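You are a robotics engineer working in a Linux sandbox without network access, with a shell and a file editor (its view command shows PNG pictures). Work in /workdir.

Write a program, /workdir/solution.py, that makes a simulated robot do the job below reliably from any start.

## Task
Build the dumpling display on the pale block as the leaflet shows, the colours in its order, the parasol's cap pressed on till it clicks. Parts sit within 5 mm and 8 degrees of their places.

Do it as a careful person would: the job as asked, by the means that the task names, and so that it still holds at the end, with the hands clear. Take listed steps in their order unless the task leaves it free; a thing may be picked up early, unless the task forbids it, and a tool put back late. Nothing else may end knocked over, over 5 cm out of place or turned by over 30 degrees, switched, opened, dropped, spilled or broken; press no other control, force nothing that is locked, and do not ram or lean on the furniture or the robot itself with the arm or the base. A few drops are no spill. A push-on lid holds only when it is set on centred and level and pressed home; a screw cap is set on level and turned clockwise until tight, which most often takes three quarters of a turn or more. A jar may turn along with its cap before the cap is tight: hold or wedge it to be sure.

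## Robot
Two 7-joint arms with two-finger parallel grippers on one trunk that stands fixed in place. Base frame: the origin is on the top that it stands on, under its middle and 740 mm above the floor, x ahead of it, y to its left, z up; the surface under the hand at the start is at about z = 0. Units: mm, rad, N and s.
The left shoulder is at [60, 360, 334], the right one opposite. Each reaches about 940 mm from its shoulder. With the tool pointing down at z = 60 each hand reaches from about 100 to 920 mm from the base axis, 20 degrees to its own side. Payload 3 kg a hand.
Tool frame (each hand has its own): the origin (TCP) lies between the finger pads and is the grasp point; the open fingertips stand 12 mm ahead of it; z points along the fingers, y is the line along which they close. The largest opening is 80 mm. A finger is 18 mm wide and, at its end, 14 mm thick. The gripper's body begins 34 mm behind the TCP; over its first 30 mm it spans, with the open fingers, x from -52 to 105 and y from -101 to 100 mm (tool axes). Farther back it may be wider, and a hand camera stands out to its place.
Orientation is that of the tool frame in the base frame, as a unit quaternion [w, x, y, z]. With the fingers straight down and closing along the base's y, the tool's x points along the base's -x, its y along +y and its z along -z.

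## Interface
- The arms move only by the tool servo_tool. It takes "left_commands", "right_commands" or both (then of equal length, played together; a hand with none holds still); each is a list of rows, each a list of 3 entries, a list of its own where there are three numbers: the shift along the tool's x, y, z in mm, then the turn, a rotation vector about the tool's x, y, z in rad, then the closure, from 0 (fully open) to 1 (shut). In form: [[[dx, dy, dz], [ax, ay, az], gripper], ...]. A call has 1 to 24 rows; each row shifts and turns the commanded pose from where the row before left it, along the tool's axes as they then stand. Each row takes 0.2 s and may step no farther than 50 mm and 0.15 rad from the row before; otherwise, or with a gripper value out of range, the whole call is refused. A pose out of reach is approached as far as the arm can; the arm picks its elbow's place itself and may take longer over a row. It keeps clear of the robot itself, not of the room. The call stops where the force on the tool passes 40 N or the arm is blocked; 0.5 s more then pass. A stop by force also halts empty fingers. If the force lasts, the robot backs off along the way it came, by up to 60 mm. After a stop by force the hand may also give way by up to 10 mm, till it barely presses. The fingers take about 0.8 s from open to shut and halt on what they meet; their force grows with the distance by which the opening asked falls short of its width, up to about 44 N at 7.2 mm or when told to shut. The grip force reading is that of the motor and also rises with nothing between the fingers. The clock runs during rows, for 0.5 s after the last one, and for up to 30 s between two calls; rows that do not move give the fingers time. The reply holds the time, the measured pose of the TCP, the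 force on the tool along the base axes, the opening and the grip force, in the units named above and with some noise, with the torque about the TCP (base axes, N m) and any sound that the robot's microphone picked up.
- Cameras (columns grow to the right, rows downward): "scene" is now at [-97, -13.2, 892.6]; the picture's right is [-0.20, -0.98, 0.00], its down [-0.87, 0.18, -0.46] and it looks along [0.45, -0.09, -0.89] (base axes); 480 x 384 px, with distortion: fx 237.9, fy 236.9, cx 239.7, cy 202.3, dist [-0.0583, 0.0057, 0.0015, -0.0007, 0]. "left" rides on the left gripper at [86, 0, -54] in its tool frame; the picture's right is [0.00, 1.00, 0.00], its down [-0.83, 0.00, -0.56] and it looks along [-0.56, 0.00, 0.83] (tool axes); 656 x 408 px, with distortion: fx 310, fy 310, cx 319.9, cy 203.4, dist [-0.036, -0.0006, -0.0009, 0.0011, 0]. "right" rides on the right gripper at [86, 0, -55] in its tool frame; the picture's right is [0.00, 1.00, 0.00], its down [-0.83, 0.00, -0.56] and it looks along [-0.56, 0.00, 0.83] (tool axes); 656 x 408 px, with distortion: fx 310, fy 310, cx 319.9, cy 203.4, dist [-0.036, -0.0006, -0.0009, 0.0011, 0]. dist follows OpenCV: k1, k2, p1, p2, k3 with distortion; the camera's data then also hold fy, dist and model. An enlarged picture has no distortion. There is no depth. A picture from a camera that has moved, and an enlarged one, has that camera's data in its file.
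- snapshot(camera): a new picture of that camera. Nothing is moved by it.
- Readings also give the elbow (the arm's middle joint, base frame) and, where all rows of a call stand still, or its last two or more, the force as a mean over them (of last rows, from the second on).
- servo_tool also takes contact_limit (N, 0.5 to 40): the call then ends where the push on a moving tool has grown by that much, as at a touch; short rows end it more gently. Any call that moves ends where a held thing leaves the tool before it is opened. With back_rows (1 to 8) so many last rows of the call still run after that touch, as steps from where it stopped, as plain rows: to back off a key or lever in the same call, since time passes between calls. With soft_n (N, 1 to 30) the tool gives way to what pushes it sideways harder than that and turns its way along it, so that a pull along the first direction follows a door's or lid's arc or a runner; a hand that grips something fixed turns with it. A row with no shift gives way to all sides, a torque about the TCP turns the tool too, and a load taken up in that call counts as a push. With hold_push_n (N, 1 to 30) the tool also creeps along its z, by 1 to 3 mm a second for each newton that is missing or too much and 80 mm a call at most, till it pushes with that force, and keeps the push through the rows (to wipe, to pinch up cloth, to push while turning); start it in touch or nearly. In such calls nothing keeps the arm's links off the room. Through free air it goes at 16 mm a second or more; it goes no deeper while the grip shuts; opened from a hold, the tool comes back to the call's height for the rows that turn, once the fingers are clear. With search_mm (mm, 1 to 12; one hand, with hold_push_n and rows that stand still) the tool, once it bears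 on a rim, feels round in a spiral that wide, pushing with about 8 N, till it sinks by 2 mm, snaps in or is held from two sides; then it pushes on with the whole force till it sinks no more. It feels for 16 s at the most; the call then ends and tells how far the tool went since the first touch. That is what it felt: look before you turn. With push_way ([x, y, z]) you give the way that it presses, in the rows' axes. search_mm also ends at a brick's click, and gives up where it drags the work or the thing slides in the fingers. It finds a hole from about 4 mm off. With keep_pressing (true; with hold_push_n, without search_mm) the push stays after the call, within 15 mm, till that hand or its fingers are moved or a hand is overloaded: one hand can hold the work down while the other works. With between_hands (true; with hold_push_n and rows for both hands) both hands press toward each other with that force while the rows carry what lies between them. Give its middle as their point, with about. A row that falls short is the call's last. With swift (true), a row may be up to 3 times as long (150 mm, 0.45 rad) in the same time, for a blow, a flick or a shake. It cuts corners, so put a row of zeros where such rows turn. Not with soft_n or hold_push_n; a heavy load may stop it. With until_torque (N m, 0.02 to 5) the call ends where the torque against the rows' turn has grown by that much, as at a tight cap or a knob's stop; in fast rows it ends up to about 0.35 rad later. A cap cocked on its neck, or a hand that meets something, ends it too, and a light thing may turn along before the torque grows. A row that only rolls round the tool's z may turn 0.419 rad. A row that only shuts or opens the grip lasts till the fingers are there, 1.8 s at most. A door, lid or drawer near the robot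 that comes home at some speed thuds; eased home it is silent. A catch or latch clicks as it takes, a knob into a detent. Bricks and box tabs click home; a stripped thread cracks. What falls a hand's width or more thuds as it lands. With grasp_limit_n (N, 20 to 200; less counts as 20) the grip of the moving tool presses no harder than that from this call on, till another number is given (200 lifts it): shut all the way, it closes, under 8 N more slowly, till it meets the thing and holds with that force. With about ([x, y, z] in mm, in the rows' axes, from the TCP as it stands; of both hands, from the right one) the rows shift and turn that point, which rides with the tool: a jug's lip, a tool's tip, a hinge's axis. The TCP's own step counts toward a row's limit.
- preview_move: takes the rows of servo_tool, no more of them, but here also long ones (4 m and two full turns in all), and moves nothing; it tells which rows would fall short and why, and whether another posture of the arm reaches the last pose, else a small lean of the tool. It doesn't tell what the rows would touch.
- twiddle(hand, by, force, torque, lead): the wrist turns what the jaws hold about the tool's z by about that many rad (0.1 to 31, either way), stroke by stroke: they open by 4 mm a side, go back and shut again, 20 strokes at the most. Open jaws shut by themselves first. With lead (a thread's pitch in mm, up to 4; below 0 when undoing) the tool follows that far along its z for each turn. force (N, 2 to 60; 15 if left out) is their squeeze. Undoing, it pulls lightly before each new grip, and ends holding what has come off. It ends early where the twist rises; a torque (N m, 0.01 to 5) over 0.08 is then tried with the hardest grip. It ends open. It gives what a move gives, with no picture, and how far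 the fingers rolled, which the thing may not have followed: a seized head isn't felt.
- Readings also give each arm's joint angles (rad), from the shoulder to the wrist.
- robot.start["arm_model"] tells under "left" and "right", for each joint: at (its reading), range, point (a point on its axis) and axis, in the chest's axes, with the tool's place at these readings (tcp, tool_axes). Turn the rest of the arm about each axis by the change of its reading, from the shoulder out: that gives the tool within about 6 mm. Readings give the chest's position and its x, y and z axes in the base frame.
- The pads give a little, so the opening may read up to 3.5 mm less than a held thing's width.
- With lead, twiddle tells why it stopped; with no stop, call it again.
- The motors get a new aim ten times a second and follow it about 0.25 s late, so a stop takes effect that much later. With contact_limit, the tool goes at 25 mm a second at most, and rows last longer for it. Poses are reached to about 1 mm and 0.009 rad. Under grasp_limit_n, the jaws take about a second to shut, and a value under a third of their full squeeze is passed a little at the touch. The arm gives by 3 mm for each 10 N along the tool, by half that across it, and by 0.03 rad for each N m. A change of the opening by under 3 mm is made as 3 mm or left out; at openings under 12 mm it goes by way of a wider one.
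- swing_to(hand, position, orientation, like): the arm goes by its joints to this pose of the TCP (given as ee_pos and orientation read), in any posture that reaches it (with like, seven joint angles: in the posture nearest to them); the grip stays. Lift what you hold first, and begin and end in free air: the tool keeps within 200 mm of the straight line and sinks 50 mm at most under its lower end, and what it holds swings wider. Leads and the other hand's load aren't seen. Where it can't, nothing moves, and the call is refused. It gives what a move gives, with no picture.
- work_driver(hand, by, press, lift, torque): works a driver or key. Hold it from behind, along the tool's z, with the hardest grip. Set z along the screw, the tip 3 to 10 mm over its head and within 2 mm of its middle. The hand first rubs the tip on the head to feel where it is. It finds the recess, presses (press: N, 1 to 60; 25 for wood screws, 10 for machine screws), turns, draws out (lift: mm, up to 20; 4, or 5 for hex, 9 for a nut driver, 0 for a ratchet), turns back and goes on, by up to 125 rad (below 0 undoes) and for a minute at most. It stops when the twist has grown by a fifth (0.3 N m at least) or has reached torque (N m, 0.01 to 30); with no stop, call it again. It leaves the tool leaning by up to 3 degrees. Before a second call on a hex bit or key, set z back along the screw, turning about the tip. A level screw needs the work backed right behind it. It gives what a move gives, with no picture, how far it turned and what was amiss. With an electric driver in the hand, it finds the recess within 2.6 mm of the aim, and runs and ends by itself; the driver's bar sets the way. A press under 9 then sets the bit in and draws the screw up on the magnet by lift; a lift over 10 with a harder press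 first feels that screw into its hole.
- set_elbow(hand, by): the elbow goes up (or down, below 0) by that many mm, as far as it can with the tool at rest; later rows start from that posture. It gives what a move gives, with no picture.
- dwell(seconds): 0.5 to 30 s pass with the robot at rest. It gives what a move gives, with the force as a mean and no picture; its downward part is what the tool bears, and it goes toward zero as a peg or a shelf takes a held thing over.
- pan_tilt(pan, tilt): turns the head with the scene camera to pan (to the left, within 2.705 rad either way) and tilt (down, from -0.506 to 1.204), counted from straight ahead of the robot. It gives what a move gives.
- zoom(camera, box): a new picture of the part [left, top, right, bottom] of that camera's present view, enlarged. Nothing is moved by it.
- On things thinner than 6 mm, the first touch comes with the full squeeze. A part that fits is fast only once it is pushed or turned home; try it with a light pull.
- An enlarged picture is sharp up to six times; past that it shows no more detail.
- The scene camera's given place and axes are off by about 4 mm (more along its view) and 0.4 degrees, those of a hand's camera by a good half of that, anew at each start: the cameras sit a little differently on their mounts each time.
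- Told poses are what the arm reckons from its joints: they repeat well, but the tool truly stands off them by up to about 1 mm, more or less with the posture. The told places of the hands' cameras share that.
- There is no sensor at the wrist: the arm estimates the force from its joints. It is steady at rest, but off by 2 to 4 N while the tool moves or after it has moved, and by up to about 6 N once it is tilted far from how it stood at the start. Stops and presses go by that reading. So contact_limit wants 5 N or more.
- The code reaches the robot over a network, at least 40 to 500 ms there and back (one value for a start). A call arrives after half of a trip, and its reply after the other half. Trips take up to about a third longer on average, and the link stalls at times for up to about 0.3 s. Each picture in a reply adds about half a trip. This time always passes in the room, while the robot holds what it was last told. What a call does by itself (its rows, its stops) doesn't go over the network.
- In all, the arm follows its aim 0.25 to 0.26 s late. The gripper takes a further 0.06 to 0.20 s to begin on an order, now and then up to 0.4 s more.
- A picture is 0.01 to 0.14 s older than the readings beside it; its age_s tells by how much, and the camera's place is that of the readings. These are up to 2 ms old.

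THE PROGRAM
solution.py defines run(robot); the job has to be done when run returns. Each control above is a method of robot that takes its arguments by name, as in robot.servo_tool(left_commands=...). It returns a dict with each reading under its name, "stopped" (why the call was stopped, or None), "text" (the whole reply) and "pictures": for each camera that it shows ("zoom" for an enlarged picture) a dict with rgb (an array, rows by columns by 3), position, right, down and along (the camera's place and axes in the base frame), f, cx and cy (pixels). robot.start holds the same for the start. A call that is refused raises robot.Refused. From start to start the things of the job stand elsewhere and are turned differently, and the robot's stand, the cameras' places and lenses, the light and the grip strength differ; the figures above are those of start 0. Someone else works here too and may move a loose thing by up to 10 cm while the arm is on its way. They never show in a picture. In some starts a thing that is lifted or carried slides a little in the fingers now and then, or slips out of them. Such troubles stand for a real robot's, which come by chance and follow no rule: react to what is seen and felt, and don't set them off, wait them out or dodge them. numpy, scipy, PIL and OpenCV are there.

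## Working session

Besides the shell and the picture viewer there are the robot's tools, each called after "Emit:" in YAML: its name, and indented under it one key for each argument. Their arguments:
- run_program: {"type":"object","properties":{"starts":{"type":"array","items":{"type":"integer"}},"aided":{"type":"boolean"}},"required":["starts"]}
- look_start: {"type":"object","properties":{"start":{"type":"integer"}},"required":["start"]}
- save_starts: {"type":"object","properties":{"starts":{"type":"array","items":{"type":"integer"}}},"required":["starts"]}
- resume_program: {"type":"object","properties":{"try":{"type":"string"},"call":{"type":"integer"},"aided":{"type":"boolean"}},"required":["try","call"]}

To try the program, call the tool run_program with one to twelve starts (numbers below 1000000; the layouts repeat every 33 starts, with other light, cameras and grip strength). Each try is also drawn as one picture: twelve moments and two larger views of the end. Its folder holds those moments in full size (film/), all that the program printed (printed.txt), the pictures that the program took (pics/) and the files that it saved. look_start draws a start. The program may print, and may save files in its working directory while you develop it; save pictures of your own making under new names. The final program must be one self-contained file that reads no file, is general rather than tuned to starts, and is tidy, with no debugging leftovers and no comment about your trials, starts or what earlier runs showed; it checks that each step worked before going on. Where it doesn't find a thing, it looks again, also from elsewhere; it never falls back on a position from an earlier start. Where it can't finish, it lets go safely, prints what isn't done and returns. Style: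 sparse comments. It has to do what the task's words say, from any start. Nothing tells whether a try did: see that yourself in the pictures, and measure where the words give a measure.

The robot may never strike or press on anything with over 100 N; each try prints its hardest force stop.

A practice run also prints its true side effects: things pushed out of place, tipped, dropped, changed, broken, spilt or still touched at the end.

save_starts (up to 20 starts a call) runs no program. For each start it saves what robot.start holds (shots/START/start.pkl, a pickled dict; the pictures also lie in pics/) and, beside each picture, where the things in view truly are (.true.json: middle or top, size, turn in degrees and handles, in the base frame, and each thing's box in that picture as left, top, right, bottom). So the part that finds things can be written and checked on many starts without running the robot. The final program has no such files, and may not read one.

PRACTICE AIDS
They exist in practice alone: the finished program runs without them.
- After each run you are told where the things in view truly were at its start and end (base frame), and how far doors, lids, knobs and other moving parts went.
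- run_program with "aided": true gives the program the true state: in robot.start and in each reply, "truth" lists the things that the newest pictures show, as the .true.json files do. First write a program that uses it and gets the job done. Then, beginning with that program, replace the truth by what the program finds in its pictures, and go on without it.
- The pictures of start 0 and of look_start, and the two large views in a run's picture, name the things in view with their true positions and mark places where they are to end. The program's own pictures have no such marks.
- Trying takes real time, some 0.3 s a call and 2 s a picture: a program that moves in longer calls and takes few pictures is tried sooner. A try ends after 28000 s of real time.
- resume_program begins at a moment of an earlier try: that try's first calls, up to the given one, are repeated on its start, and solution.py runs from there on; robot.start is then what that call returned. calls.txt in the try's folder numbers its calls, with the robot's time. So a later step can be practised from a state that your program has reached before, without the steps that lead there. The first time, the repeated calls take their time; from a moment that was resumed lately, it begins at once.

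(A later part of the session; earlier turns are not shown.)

```bash
cd /workdir && cat dev/src/e_vision.py dev/src/f_find.py
```

```text
# ---------------------------------------------------------------- vision

CAMERA = shift(86, 0, -54.5) @ spin(Y, -34.2) @ spin(Z, 90)
FINGER_PIECES = [np.array(list(itertools.product((-9.5, 9.5), (0, 15), (-8, 11)))),
                 np.array([(x, y, z) for x in (-11.5, 11.5) for y, z in ((7, -8), (17, -8), (14, -27), (28, -27))]),
                 np.array(list(itertools.product((-12, 12), (0, 28), (-36, -26))))]


class View:
    """A picture with its camera, and the fingers that stand in it."""

    def __init__(self, picture, arm=None):
        self.rgb = np.ascontiguousarray(picture["rgb"], np.uint8)
        self.size = np.array(self.rgb.shape[1::-1])
        axes = np.transpose([picture["right"], picture["down"], picture["along"]])
        self.told = pose(picture["position"], Rotation.from_matrix(axes).as_rotvec())
        self.focal = np.array([picture["f"], picture.get("fy", picture["f"])], float)
        self.middle = np.array([picture["cx"], picture["cy"]], float)
        self.lens = np.array(picture.get("dist", np.zeros(5)), float)
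        self.image = cv2.GaussianBlur(self.rgb.astype(np.float32), (0, 0), .7)
        self.logs = np.log(self.image + 6)
        self.slopes = {}
        self.grain = max(.06, float(np.median(np.sqrt(self.tensor(0)[..., [0, 2]].sum(2)))))
        self.arm, self.fingers = arm, []
        if arm:
            self.tool = arm.pose
            self.fingers = [apply(arm.pose, (piece + Y * arm.width / 2) * [1, side, 1])
                            for piece in FINGER_PIECES for side in (1, -1)]
        self.place(arm.mount if arm else np.zeros(6))

    def place(self, mount):
        self.camera = self.told @ pose(mount[:3], mount[3:])
        self.eye = spot(self.camera)

    def project(self, points):
        v = (np.asarray(points, float) - self.eye) @ self.camera[:3, :3]
        depth = np.maximum(v[..., 2], 1)
        x, y = v[..., 0] / depth, v[..., 1] / depth
        r = np.minimum(x * x + y * y, 2.5)
        k1, k2, p1, p2, k3 = self.lens
        gain = 1 + r * (k1 + r * (k2 + r * k3))
        bent = [x * gain + 2 * p1 * x * y + p2 * (r + 2 * x * x), y * gain + p1 * (r + 2 * y * y) + 2 * p2 * x * y]
        return np.clip(np.stack(bent, -1) * self.focal + self.middle, -2e4, 2e4)

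    def sample(self, image, uv):
        flat = np.resize(uv.astype(np.float32), (uv.size // 2000 + 1, 1000, 2))
        values = cv2.remap(image, flat, None, cv2.INTER_LINEAR, borderMode=cv2.BORDER_REPLICATE)
        return values.reshape(-1, *image.shape[2:])[:uv.size // 2].reshape(uv.shape[:-1] + image.shape[2:])

    def hull(self, points):
        return cv2.convexHull(self.project(points).astype(np.float32), returnPoints=False)[:, 0]

    def open_parts(self, pieces=(), margin=2):
        """A map that is 1 where neither the fingers nor these convex pieces are in the way."""
        free = np.ones(self.rgb.shape[:2], np.uint8)
        for piece in [*self.fingers, *pieces]:
            if ((piece - self.eye) @ self.camera[:3, 2]).min() > 5:
                cv2.fillConvexPoly(free, self.project(piece)[self.hull(piece)].round().astype(np.int32), 0)
        free[[0, -1]] = free[:, [0, -1]] = 0
        return cv2.erode(free, np.ones((2 * margin + 1,) * 2, np.uint8)).astype(np.float32)

    def tensor(self, blur):
        if blur not in self.slopes:
            image = np.sqrt((cv2.GaussianBlur(self.image, (0, 0), blur) if blur else self.image) + 6)
            du, dv = (cv2.Sobel(image, cv2.CV_32F, a, 1 - a) * (1 + blur) / 8 for a in (1, 0))
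            self.slopes[blur] = np.stack([(du * du).sum(2), (du * dv).sum(2), (dv * dv).sum(2)], -1)
        return self.slopes[blur]

    def edginess(self, uv, normals, blur):
        """From 0 to 1: how clearly an edge with these normals runs through these pixels."""
        a, b, c = np.moveaxis(self.sample(self.tensor(blur), uv), -1, 0)
        u, v = normals[..., 0], normals[..., 1]
        across = np.maximum(a * u * u + 2 * b * u * v + c * v * v, 0)
        strength = np.maximum(np.sqrt(across) - np.sqrt(np.maximum(a + c - across, 0)), 0)
        return strength / (strength + 3 * self.grain)

    def edges(self, uv, normals, reach):
        """The offset of the best edge along each normal, and how far it is to be trusted."""
        offsets = np.arange(-reach - 1, reach + 1.1, .5)
        lines = uv[:, None] + normals[:, None] * offsets[:, None]
        along = normals[:, None, ::-1] * [1, -1]
        profile = sum(self.sample(self.image, lines + along * k) for k in (-1.5, 0, 1.5)) / 3
        slope = norm((profile[:, 2:] - profile[:, :-2]) / (2 * np.sqrt(profile.mean(1, keepdims=True) + 6)), axis=2)
        before, here, after = slope[:, :-2], slope[:, 1:-1], slope[:, 2:]
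        offsets = offsets[2:-2]
        merit = here * ((here >= before) & (here > after))
        pick = np.arange(len(uv)), np.argmax(np.sqrt(merit) * np.exp(-.7 * (offsets / reach) ** 2), 1)
        shifted = (before - after)[pick] / np.minimum((before - 2 * here + after)[pick], -1e-6) / 4
        return offsets[pick[1]] + np.clip(shifted, -.5, .5), merit[pick] ** 2 / (merit[pick] ** 2 + (2 * self.grain) ** 2)


class Outline:
    """Points, in a shape's own frame, on those of its edges that a view shows."""

    def __init__(self, view, figure, T, free, floor=-np.inf):
        self.view = view
        eye = apply(inv(T), view.eye)
        loops = [hull[view.hull(apply(T, hull))] for hull in figure.hulls]
        loops += [mark for mark, facing in figure.marks if unit(eye - mark.mean(0)) @ facing > .15]
        rows = [np.zeros((0, 7))]
        for k, loop in enumerate(loops):
            uv, sides = view.project(apply(T, loop)), np.roll(loop, -1, 0) - loop
            run = np.r_[0, np.cumsum(np.minimum(norm(np.roll(uv, -1, 0) - uv, axis=1), 900))]
            side, share = np.divmod(np.interp(np.arange(1.5, run[-1], max(3, run[-1] / 200)), run, np.arange(len(run))), 1)
            side = side.astype(int)
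            rows.append(np.c_[loop[side] + sides[side] * share[:, None], unit(sides[side]), np.full(len(side), k)])
        rows = np.vstack(rows)
        places = apply(T, rows[:, :3])
        rows = rows[(view.sample(free, view.project(places)) > .5) & (places[:, 2] > floor)]
        rows = rows[~figure.hides(rows[:, :3], eye)]
        self.points, self.outer = rows[:, :3], rows[:, 6] < len(figure.hulls)
        self.pixels = self.seen_at(T)
        self.normals = unit(view.project(apply(T, self.points + .05 * rows[:, 3:6])) - self.pixels)[:, ::-1] * [1, -1]
        sort = (np.arctan2(*self.normals.T) / np.pi * 4).round().astype(int) % 8 + 8 * rows[:, 6].astype(int)
        self.weights = np.bincount(sort, minlength=1)[sort] ** -.5

    def seen_at(self, T):
        return self.view.project(apply(T, self.points))

    def slide(self, T):
        return ((self.seen_at(T) - self.pixels) * self.normals).sum(-1)


def in_sight(view, figure, T, behind=(), floor=-np.inf):
    return len(Outline(view, figure, T, view.open_parts(behind), floor).points) > 55


def robust_step(slopes, offsets, trust, so_far, reach):
    """Least squares in units of the prior's spread, paying ever less heed to stray edges."""
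    step = np.zeros(slopes.shape[1])
    for scale in np.geomspace(reach, max(.6, reach / 4), 5):
        weighted = slopes.T * trust / (1 + ((offsets - slopes @ step) / scale) ** 2) ** 2
        step = np.linalg.solve(weighted @ slopes + np.eye(len(step)), weighted @ offsets - so_far)
    return step


def locate(view, figure, guess, spread, frame=None, behind=(), floor=-np.inf):
    """Fits a figure to the edges in a view; gives its pose and the share of its outline that was found.

    spread: how far the guess may be off (shift, then turn in rad) along the axes of frame.
    """
    frame = guess if frame is None else frame
    spread, local = np.array(spread, float), inv(frame) @ guess
    free = view.open_parts(behind)

    def moved(x):
        return frame @ pose(x[..., :3] * spread[:3], x[..., 3:6] * spread[3:]) @ local

    def refine(x):
        x = np.r_[x, 0]
        for reach in (3, 2, 1.5):
            line = Outline(view, figure, moved(x), free, floor)
            if len(line.points) < 8:
                return guess, 0., -1
            offsets, trust = view.edges(line.pixels, line.normals, reach)
            slopes = np.c_[line.slide(moved(x + .01 * np.eye(7)[:6])).T * 100, line.outer * .5]
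            offsets = offsets - slopes[:, 6] * x[6]
            step = robust_step(slopes, offsets, trust, x, reach)
            x = x + step
        support = np.average(trust * np.exp(-.5 * ((offsets - slopes @ step) / .7) ** 2), weights=line.weights)
        return moved(x), support, support - .004 * x @ x

    line = Outline(view, figure, guess, free, floor)
    if len(line.points) < 8:
        return guess, 0.
    some = np.linspace(0, len(line.points) - 1, min(110, len(line.points))).astype(int)
    swing = norm(line.seen_at(moved(np.eye(6))) - line.pixels, axis=2).mean(1) + 1e-6
    rng = np.random.default_rng(0)
    tries = rng.normal(size=(2500, 6)) * 1.3 * (spread > 0)
    for blur in (8, 4, 2, 1, 0):
        if blur > max(2, swing.max() / 4):
            continue
        pixels = view.project(apply(moved(tries), line.points[some]))
        merit = np.average(view.edginess(pixels, line.normals[some], blur), 1, line.weights[some])
        order = np.argsort(.004 * (tries ** 2).sum(1) - merit)[:200]
        apart = cdist(*[pixels[order].reshape(len(order), -1)] * 2) > (1.5 + blur) * np.sqrt(len(some))
        best = [0]
        for i in range(len(order)):
            if len(best) < min(3 + 4 * blur, 11) and apart[i, best].all():
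                best.append(i)
        tries = tries[order[best]]
        if blur:
            scatter = np.minimum(.4, .7 * blur / swing) * (spread > 0)
            tries = np.vstack([tries, (tries + rng.normal(size=(90, 1, 6)) * scatter).reshape(-1, 6)])
    return max((refine(x) for x in tries), key=lambda fit: fit[2])[:2]


def calibrate(views, block):
    """Finds how the hand cameras sit on their mounts, and the block, from several views of it."""
    arms = list(dict.fromkeys(view.arm for view in views))
    spread = np.r_[10, 10, .5, .05, np.tile([3, 3, 3, .005, .005, .005], len(arms))]

    def arrange(x):
        x = x * spread
        for arm, mount in zip(arms, x[4:].reshape(-1, 6)):
            arm.mount = mount
        for view in views:
            view.place(view.arm.mount)
        return block @ pose(x[:3], Z * x[3])

    arrange(np.zeros(len(spread)))
    fits = [locate(view, BLOCK, block, (8, 8, 3, .004, .004, .015)) for view in views]
    fits = [(view, Outline(view, BLOCK, T, view.open_parts())) for view, (T, support) in zip(views, fits) if support > .4]
    if any(sum(view.arm is arm for view, _ in fits) < 2 for arm in arms):
        raise Trouble("the hand cameras do not see the block")
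    x = np.zeros(len(spread))
    for reach in (30, 10, 4, 2, 1.5):
        found = [view.edges(line.pixels, line.normals, 1.5) for view, line in fits]

        def slides(x):
            T = arrange(x)
            return np.concatenate([line.slide(T) for _, line in fits])

        now = slides(x)
        slopes = np.transpose([slides(x + .01 * e) - now for e in np.eye(len(x))]) * 100
        offsets, trust = np.hstack(found)
        x = x + robust_step(slopes, offsets - now, trust * .1, x, reach)
    return arrange(x)


# ---------------------------------------------------------------- finding things

TABLE = (70, 720), (-700, 620)


def table_grid(step, area=TABLE):
    return np.stack(np.meshgrid(*[np.arange(*span, step) for span in area], [0], indexing="ij"), -1)[:, :, 0]


def covers(shape, T, places, margin=0):
    return (np.abs(apply(inv(T), places)) < shape.corners[0].max(0) + margin)[:, :2].all(1)


def peaks(merits, places, apart, count):
    """Indices of the places with the best merits, no two of them near each other."""
    merits, best = merits.copy(), []
    while len(best) < count and len(merits) and merits.max() > 0:
        best.append(merits.argmax())
        merits[norm(places - places[best[-1]], axis=1) < apart] = 0
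    return best


def border_of(face):
    return face[:, None] + (np.roll(face, -1, 0) - face)[:, None] * np.linspace(.1, .9, 6)[:, None]


def contrasts(views, mix, face, places, yaws, gap):
    """For each place and yaw, how much a flat face stands out from its surroundings in a mix of the colours."""
    sides = np.roll(face, -1, 0) - face
    inward = unit(np.cross(np.cross(sides[0], sides[1]), sides))[:, None]
    probes = border_of(face) + np.multiply.outer([gap, -gap], inward)
    merits = np.zeros((len(places), len(yaws)))
    for view in views:
        layers = np.dstack([cv2.GaussianBlur(view.logs @ np.float32(mix), (0, 0), gap / 8), view.open_parts()])
        for merit, yaw in zip(merits.T, yaws):
            inner, outer = view.sample(layers, view.project(places[:, None, None] + apply(spin(Z, yaw), probes)[:, None]))
            contrast = (np.tanh(2.5 * (inner - outer)[..., 0]) * (inner * outer)[..., 1]).mean(2)
            merit += contrast.mean(1) + .5 * contrast.min(1)
    return merits


FIXTURE_LOOKS = {
    "block": ((0, 1, 0), rectangle(360, 96, DECK), np.arange(-102, -77, 6)),
    "leaflet": ((-1, 0, 1.6), PAGE, np.arange(-18, 19, 6)),
    "tray": ((-1.5, 0, 1.2), rectangle(198, 262, 10), np.arange(-130, -49, 8)),
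    "rack": ((-2, 0, 1), rectangle(186, 118, DECK * .6), np.arange(-138, -41, 8))}


def find_fixture(views, name, figure, others):
    """Where a fixture stands in wide views, clear of the others (shape, pose); None if it does not show."""
    mix, face, yaws = FIXTURE_LOOKS[name]
    places = table_grid(14).reshape(-1, 3)
    for shape, T in others:
        places = places[~covers(shape, T, places, 40)]
    merits = contrasts(views, mix, face, places, yaws, 12)
    fits = []
    for i in peaks(merits.max(1) - max(.4, .6 * merits.max()), places, 60, 4):
        nearby = places[i] + table_grid(3, [(-15, 16)] * 2).reshape(-1, 3)
        fine_yaws = yaws[merits[i].argmax()] + np.arange(-6, 7, 1.5)
        fine = contrasts(views, mix, face, nearby, fine_yaws, 6)
        j, k = np.unravel_index(fine.argmax(), fine.shape)
        guess = pose(nearby[j]) @ spin(Z, fine_yaws[k])
        for view in views[1:]:
            shown = view.sample(view.open_parts(), view.project(apply(guess, border_of(face)))).mean()
            T, support = locate(view, figure, guess, (12, 12, 0, 0, 0, .06), floor=FIXTURES[name].length - 3)
            fits.append(((support - .3) * fine.max() * shown, T))
    score, T = max(fits, key=lambda fit: fit[0], default=(0, None))
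    return T if score > .04 else None


def find_wall(views, way, distances, spans, behind):
    """How far off a wall stands in this direction, from the dark line at its foot."""
    strip = np.multiply.outer(distances, way)[:, None] + np.multiply.outer(spans, np.abs(np.cross(way, Z)))
    dips = []
    for view in views:
        shade, free = np.moveaxis(view.sample(np.dstack([view.logs[..., 1], view.open_parts(behind)]),
                                              view.project(strip)), 2, 0)
        dips.append((np.minimum(shade[:-8], shade[8:]) - shade[4:-4]) * free[:-8] * free[8:])
    depth = np.clip(dips, -.1, .3).sum((0, 2))
    return distances[4 + depth.argmax()]


def tints(logs):
    return logs @ np.float32([[1, 0, 0], [-1, -1, 1], [0, 1, 0]])


def table_tint(view):
    return np.median(view.sample(tints(view.logs), view.project(table_grid(10, ((150, 520), (-480, 480))))), (0, 1))


TINT_SPREAD = np.float32([.17, .25, .4])
SHADED_HUES = {"green": (-.38, -.58), "brown": (.33, 0), "white": (-.16, .22), "yellow": (.03, -1.12), "pink": (.3, .37)}


def tint_gap(view, logs, tint):
    return norm((tints(logs) - view.arm.table_tint - np.float32(tint)) / TINT_SPREAD, axis=-1)


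def core(shape, points):
    return points * [.55, .55, .8] + Z * shape.length * .1


def colour_of(view, shape, T):
    line = Outline(view, shape, T, view.open_parts())
    points = core(shape, line.points[line.outer]) if line.outer.any() else [Z * shape.length / 2]
    return np.median(view.sample(view.logs, view.project(apply(T, points))), 0)


def has_tint(view, kind, T):
    """Whether the part at this pose has its kind's tint, and no dumpling of another colour is more like it."""
    logs = colour_of(view, kind.shape, T)
    rivals = [rival for rival in DUMPLINGS.values() if rival.shape is kind.shape]
    return tint_gap(view, logs, kind.tint) <= min([3.4, *[tint_gap(view, logs, rival.tint) for rival in rivals]])


def is_other_colour(view, kind, T):
    """Whether a dumpling right under the hand, perhaps in its shadow, is clearly not of this kind."""
    hue = (tints(colour_of(view, DUMPLING, T)) - view.arm.table_tint)[:2]
    gaps = {DUMPLINGS[colour]: norm((hue - shaded) / TINT_SPREAD[:2]) for colour, shaded in SHADED_HUES.items()}
    return gaps[kind] > min(gaps.values()) + .9


def scan(view, kind, places, behind):
    """Likely spots of a loose part in a view from above: for each its merit and its likeliest poses."""
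    like = np.exp(-.5 * tint_gap(view, view.logs, kind.tint) ** 2) * view.open_parts(behind, 0)
    middle = apply(kind.rests[0], Z * kind.shape.length / 2)
    places = places[view.sample(cv2.dilate(like, np.ones((9, 9))), view.project(places + middle)) > .25]
    merits = np.zeros((len(places), len(kind.rests)))
    for merit, rest in zip(merits.T, kind.rests):
        line = Outline(view, kind.shape, pose(view.eye * [1, 1, 0]) @ rest, np.ones_like(like))
        some = np.flatnonzero(line.outer)[::max(1, line.outer.sum() // 20)]
        rim, inside = (view.project(places[:, None] + apply(rest, points))
                       for points in (line.points[some], core(kind.shape, line.points[some])))
        merit += view.edginess(rim, line.normals[some], 0).mean(1) ** 2 * view.sample(like, inside).mean(1)
    spots = []
    for i in peaks(merits.max(1) - .015, places, max(22, kind.shape.length / 2), 8):
        local = merits * (norm(places - places[i], axis=1) < 10)[:, None]
        likeliest = np.argsort(-local.max(0))[:13]
        spots.append((merits[i].max(), [pose(places[local[:, j].argmax()]) @ kind.rests[j] for j in likeliest]))
    return spots
```

```bash
cd /workdir && sed -n 1,330p dev/src/g_job.py
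```

```text
# ---------------------------------------------------------------- the job

HOVER = 55
LET_GO = 108
SURE, CLEAR = .42, .62
EASY = 11
LOOKOUTS = [(400, 340, 600, -24), (380, 190, 520, -28), (360, 400, 480, -10)]


def room(back, side, floor=0):
    """The table, the walls ahead and to the right, and the robot's mast and feet."""
    return [box(HERE, 4000, 4000, -100, floor), box(shift(back + 192), 400, 4000, 0, 2000),
            box(shift(0, -side - 192), 4000, 400, 0, 2000), box(shift(-30), 200, 130, 0, 1000),
            drum(shift(60, 360), 106, 0, 135), drum(shift(60, -360), 106, 0, 135)]


def deck_around(T):
    return spot(T) * [1, 1, 0] + rectangle(125, 125, DECK)


class Thing:
    """Its seat is its pose on its base, or on the table if it has none; without a seat it is held or lost."""

    def __init__(self, name, shape):
        self.name, self.shape = name, shape
        self.base = self.seat = None

    @property
    def pose(self):
        return self.base.pose @ self.seat if self.base else self.seat

    @pose.setter
    def pose(self, T):
        self.seat = inv(self.base.pose) @ T if self.base else T

    def hulls(self):
        return [apply(self.pose, corners) for corners in ([PAGE] if self.shape is LEAFLET else self.shape.corners)]


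class Part(Thing):
    """A thing that belongs in the display, at its home: a base and a seat on it."""

    def __init__(self, kind, home, slot=None):
        super().__init__(kind.name, kind.shape)
        self.kind, self.home, self.slot = kind, home, slot
        self.base, self.seat = slot or (None, None)
        self.done = False
        self.failed = []

    @property
    def place(self):
        """Its pose in a perfect display."""
        base, seat = self.home
        return (base.place if isinstance(base, Part) else base.pose) @ seat


class Job:
    def __init__(self, robot):
        self.robot = robot
        self.arms = [Arm(robot, side) for side in ("left", "right")]
        self.lenses = {arm: View(robot.start["pictures"][arm.side]) for arm in self.arms}
        self.room = room(580, 535, floor=268)  # the least there is, until the walls are seen
        self.walls = None
        self.clicked = False
        self.fixtures = [Thing(name, shape) for name, shape in FIXTURES.items()]
        self.block, self.leaflet, self.tray, self.rack = self.fixtures
        sticks = [Part(STICKS, (self.block, seat), (self.rack, slot)) for seat, slot in zip(STICK_SLOTS, RACK_STICKS)]
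        dumplings = [Part(DUMPLINGS[colour], (stick, shift(z=SHOULDER + DUMPLING.length * row)))
                     for row, colours in enumerate(ROWS) for stick, colour in zip(sticks, colours)]
        sign = Part(SIGNS, (self.block, SIGN_SLOT), (self.rack, RACK_SIGN))
        self.pole = Part(POLES, (self.block, POLE_HOLE), (self.rack, RACK_POLE))
        self.canopy = Part(CANOPIES, (self.pole, shift(z=COLLAR - HUB_FOOT)))
        self.cap = Part(CAPS, (self.pole, shift(z=CAP_SEAT)))
        self.parts = [*sticks, *dumplings, sign, self.pole, self.canopy, self.cap]

    # ---- what stands where

    def things(self):
        return [thing for thing in self.fixtures + self.parts
                if thing.seat is not None and (thing.base is None or thing.base.seat is not None)]

    def riders(self, base):
        return [part for part in self.parts if part.base is base]

    def solids(self, but=()):
        return self.room + [(thing.pose @ T, half) for thing in self.things() if thing not in but
                            for T, half in thing.shape.solids]

    def other(self, arm):
        return self.arms[1 - self.arms.index(arm)]

    def ground(self, step):
        """Places where a loose part may rest: on the table, or on the tray, the block or the rack."""
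        places = table_grid(step).reshape(-1, 3)
        for thing, height in (self.tray, TRAY_FLOOR), (self.block, DECK), (self.rack, DECK):
            places[covers(thing.shape, thing.pose, places), 2] = height
        return places[(places[:, 0] < self.walls[0]) & (places[:, 1] > -self.walls[1])
                      & ~covers(LEAFLET, self.leaflet.pose, places, 10)]

    # ---- looking

    def look(self, arm, points=None, margin=0):
        """A picture from a hand camera, enlarged so as to just hold the points."""
        if points is None:
            return View(self.robot.snapshot(camera=arm.side)["pictures"][arm.side], arm)
        lens = self.lenses[arm]
        lens.told = arm.pose @ CAMERA
        lens.place(arm.mount)
        pixels = np.clip(lens.project(points), 0, lens.size)
        half = lens.size * np.clip(((np.ptp(pixels, axis=0) + 36 + 2 * margin) / lens.size).max(), 1 / 6, 1) / 2
        middle = np.clip((pixels.min(0) + pixels.max(0)) / 2, half, lens.size - half)
        frame = np.r_[middle - half, middle + half].round().astype(int).tolist()
        return View(self.robot.zoom(camera=arm.side, box=frame)["pictures"]["zoom"], arm)

    def screens(self, view, things):
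        """Hulls of the parts that may stand between the camera and these things."""
        def distance(thing):
            return norm(np.vstack(thing.hulls()) - view.eye, axis=1).min()

        arm, reach = view.arm, min(map(distance, things))
        held = [apply(view.tool @ arm.in_hand, hull) for hull in arm.held.shape.corners] if arm.held else []
        return held + [hull for part in self.things() if part in self.parts and part not in things
                       and (things[0] in self.fixtures or distance(part) < reach) and part is not things[0].base
                       for hull in part.hulls()]

    def fit(self, view, thing, about=None, slack=1):
        """Where a view shows a thing that should be near its pose, and how surely: just SURE if it is out of sight."""
        T, figure, things, floor = thing.pose, thing.shape, [thing], -np.inf
        if thing in self.fixtures:
            frame, spread = pose(about), (3, 3, .2, 0, 0, .012)
        elif thing.base in self.fixtures:
            things += self.riders(thing)
            figure = group(*[(member.shape, inv(T) @ member.pose) for member in things])
            frame, spread, floor = T @ shift(z=11), (1.2, 1.2, .3, .02, .02, .02), DECK
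        elif thing.base:
            frame, spread = T, (2, 2, 1.5, .02, .02, 0)
        else:
            yaw = 0 if T[2, 2] > .9 else min(.15, 4 / figure.length)
            frame, spread = pose(apply(T, Z * figure.length / 2)), (4, 4, .3, 0, 0, yaw)
        spread = np.multiply(spread, (slack, slack, 1, 1, 1, 1))
        behind = self.screens(view, things)
        if not in_sight(view, figure, T, behind, floor):
            return T, SURE
        return locate(view, figure, T, spread, frame, behind, floor)

    def refit(self, view, thing, about):
        """Measures a thing anew, after what it stands on."""
        if thing.base:
            with contextlib.suppress(Trouble):
                self.refit(view, thing.base, about)
        T, support = self.fit(view, thing, about)
        if support < SURE:
            raise Trouble(f"the {thing.name} is not where it was")
        thing.pose = T

    def turn_about(self, view, part):
        """Takes a part to lie end for end if that fits the view better, and tells whether it does."""
        before, support = part.pose, self.fit(view, part)[1]
        part.pose = before @ shift(z=part.shape.length) @ spin(Y, 180)
        if self.fit(view, part)[1] > max(support, SURE) + .04:
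            return True
        part.pose = before
        return False

    def refit_held(self, arm):
        """Measures how the part lies in the fingers; it may have slid, swung or rolled."""
        shape, guess = arm.held.shape, arm.pose @ arm.in_hand
        view = self.look(arm, apply(guess, np.vstack(shape.corners)), margin=12)
        if not in_sight(view, shape, guess):
            return
        frame = arm.pose @ pose(rotvec=Y * np.arctan2(*arm.in_hand[[0, 2], 2]))
        wide = 5, .8, 7, .15 if shape is DUMPLING else .008, .14, .4 if shape is STICK else .02
        snug, slid = (locate(view, shape, guess, spread, frame) for spread in ((1.2, .7, 1, .006, .012, .015), wide))
        T, support = slid if slid[1] > snug[1] + .03 else snug
        if support > SURE:
            arm.in_hand = inv(arm.pose) @ T

    def overview(self, lookout):
        for arm in self.arms:
            arm.open(0)
            self.park(arm, lookout)
        views = [View(self.robot.snapshot(camera="scene")["pictures"]["scene"]), *map(self.look, self.arms)]
        for view in views[1:]:
            if view.arm.table_tint is None:
                view.arm.table_tint = table_tint(view)
        return views

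    def find_fixtures(self, views):
        for k, thing in enumerate(self.fixtures):
            riders = [(part.shape, part.seat) for part in self.riders(thing) if thing is self.rack]
            others = [(other.shape, other.pose) for other in self.fixtures[:k] if other.seat is not None]
            T = find_fixture(views, thing.name, group((thing.shape, HERE), *riders), others)
            if T is not None and not (thing is self.block and thing.seat is not None and near(T, thing.pose, 8, 2)):
                thing.pose = T
        if any(thing.seat is None for thing in self.fixtures):
            return False
        if not self.walls:
            behind, foot = self.leaflet.hulls(), self.leaflet.pose[0, 3]
            back = find_wall(views[1:], X, foot + np.arange(80, 260, 4), np.arange(-520, 520, 10), behind)
            side = find_wall(views[1:], -Y, np.arange(480, 800, 4), np.arange(150, 600, 10), behind)
            self.walls, self.room = (back, side), room(back, side)
        return True

    def find_seated(self, part):
        """Looks for a part in its slot of the rack and at its home."""
        best, place = CLEAR if part.slot else SURE + .05, (None, None)
        for part.base, part.seat in filter(None, (part.slot, part.home)):
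            for arm in self.arms if part.base.seat is not None else ():
                view = self.look(arm, np.vstack(part.hulls()))
                T, support = self.fit(view, part, slack=1 if part.slot else 2)
                if support > best and (part.slot or has_tint(view, part.kind, T)):
                    best, place = support, (part.base, part.seat)
        part.base, part.seat = place

    def find_loose(self, views, parts):
        """Scans the table for parts of one kind, and takes a close look at each likely spot."""
        kind, ground = parts[0].kind, self.ground(2.5)
        behind = [hull for thing in self.things() if thing.base or thing is self.leaflet for hull in thing.hulls()]
        spots = [(merit, poses, view.arm) for view in views for merit, poses in scan(view, kind, ground, behind)]
        middle, found = Z * kind.shape.length / 2, []
        taken = [apply(part.pose, Z * part.shape.length / 2) for part in self.things() if part in self.parts]
        for _, poses, arm in sorted(spots, key=lambda likely: -likely[0])[:len(parts) + 6]:
            if sum(support > CLEAR for support, _ in found) == len(parts):
                break
            if any(norm(place - apply(poses[0], middle)) < 18 for place in taken):
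                continue
            view = self.look(arm, apply(np.array(poses), np.vstack(kind.shape.corners)).reshape(-1, 3))
            fits = []
            for parts[0].seat in poses:
                T, support = self.fit(view, parts[0], slack=.6)
                fits.append((support + .04 * (T[2, 2] > .9 and kind is not CAPS), T))
            support, T = max(fits, key=lambda fit: fit[0])
            parts[0].seat = None
            if support > SURE + .05 and has_tint(view, kind, T):
                found.append((support, T))
                taken.append(apply(T, middle))
        for part, (_, T) in zip(parts, sorted(found, key=lambda fit: -fit[0])):
            part.seat = T

    def survey(self, needed):
        """Finds the fixtures and all loose parts anew, from other lookouts too while a needed part is missing."""
        for part in self.parts:
            if part.base is None:
                part.seat = None
        for lookout in LOOKOUTS:
            views = self.overview(lookout)
            self.find_fixtures(views)
            for part in needed:
                if part.seat is None and (part.slot or part.failed):
                    self.find_seated(part)
            missing = [part for part in self.parts if part.seat is None]
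            for kind in dict.fromkeys(part.kind for part in missing):
                self.find_loose(views[1:], [part for part in missing if part.kind is kind])
            if all(part.seat is not None for part in needed):
                break

    def get_bearings(self):
        for arm in self.arms:
            arm.slide(shift(z=400 - arm.pose[2, 3]) @ arm.pose)
        if not any(self.find_fixtures(self.overview(lookout)) for lookout in LOOKOUTS):
            raise Trouble("block, leaflet, tray and rack are not all in sight")
        views = []
        for arm, side in zip(self.arms, (-1, 1)):
            self.park(self.other(arm))
            arm.open(80)
            for sector in 110, 25, -60:
                goals = np.array([[pose(apply(self.block.pose, (x, 0, DECK))) @ spin(Y, tilt)
                                   @ tool_pose(Z * 125, side * (sector + turn))]
                                  for x in (-60, 0, 60) for turn in (0, -18, 18) for tilt in (0, 12, 24)])
                with contextlib.suppress(Trouble):
                    self.go(arm, goals, 80)
                    views.append(self.look(arm))
        self.block.pose = calibrate(views, self.block.pose)
        self.survey([part for part in self.parts if not part.slot])

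    # ---- moving

    def go(self, arm, routes, opening, mates=()):
        """Takes the hand to the outer end of the best of these routes, and tells which that is."""
        solids, other = self.solids(), self.other(arm)
        rough = tightness(routes, opening, solids, self.solids(mates))
        cost, postures = rate(arm, routes, rough, solids, other.outline(other.q))
        for best in np.argsort(cost)[:min(5, np.isfinite(cost).sum())]:
            way = find_way(arm, postures[best], arm.hand(), solids, other.outline(other.q))
            if way and all(map(arm.swing, way[:-1])) and arm.swing(way[-1], routes[best, -1]):
                return best
        raise Awkward(f"no room for the {arm.side} hand")

    def park(self, arm, lookout=LOOKOUTS[0]):
        x, y, z, lean = lookout
        goal = tool_pose((x, y * np.sign(arm.shoulder[1]), z), 0, lean)
        if not near(arm.pose, goal, 6, 3):
            self.go(arm, goal[None, None], arm.width)
        if arm.parked is None:
            arm.parked = arm.outline(arm.q)

    def taking(self, part, T, tool):
        """Routes to a part at the pose T, one for each of its turns, and what the fingers may touch."""
        return pose(np.outer([0, .5, 1], Z * HOVER)) @ (T @ part.kind.turns @ tool)[:, None], [part]

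    def entry(self, part, base, seat):
        """Where the part is let go, and how far above that it is clear of its base."""
        T = base.pose @ seat if base else seat
        if part.shape is DUMPLING and base:
            T = base.pose @ shift(z=max(seat[2, 3] + 1, LET_GO))
        return T, base.shape.length - (inv(base.pose) @ T)[2, 3] if base else 0

    def giving(self, part, base, seat, tool):
        """Routes to a seat, one for each turn of the part, and what the fingers may touch."""
        T, depth = self.entry(part, base, seat)
        goals = T @ part.kind.turns @ tool
        routes = pose(np.outer([0, .5, 1], Z * (depth + 26))) @ goals[:, None]
        if part is self.canopy and base:  # it hovers aside, or it would hide the pole
            across = goals[:, :3, 0]
            aside = pose(unit(across * [1, 1, 0]) * -(56 + 33 * across[:, 2:]))
            routes = np.concatenate([routes, aside[:, None] @ routes[:, -1:]], 1)
        return routes, [part]

    def choose(self, part, T, base, seat):
        """The cost, arm and grasp of the best way to bring a part from the pose T to a seat."""
        best = np.inf, None, None
        solids = self.solids([part])
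        own = [(T @ piece, half) for piece, half in part.shape.solids]
        arms = sorted(self.arms, key=lambda arm: norm(spot(T) - arm.shoulder))
        options = [(grasp.bias + 3 * k + sum(1.5 + 3 * (g is grasp) for a, g in part.failed if a is arm), arm, grasp)
                   for k, arm in enumerate(arms) for grasp in part.kind.grasps]
        for cost, arm, grasp in sorted(options, key=lambda option: option[0]):
            if cost > best[0] - 2:
                break
            legs = []
```

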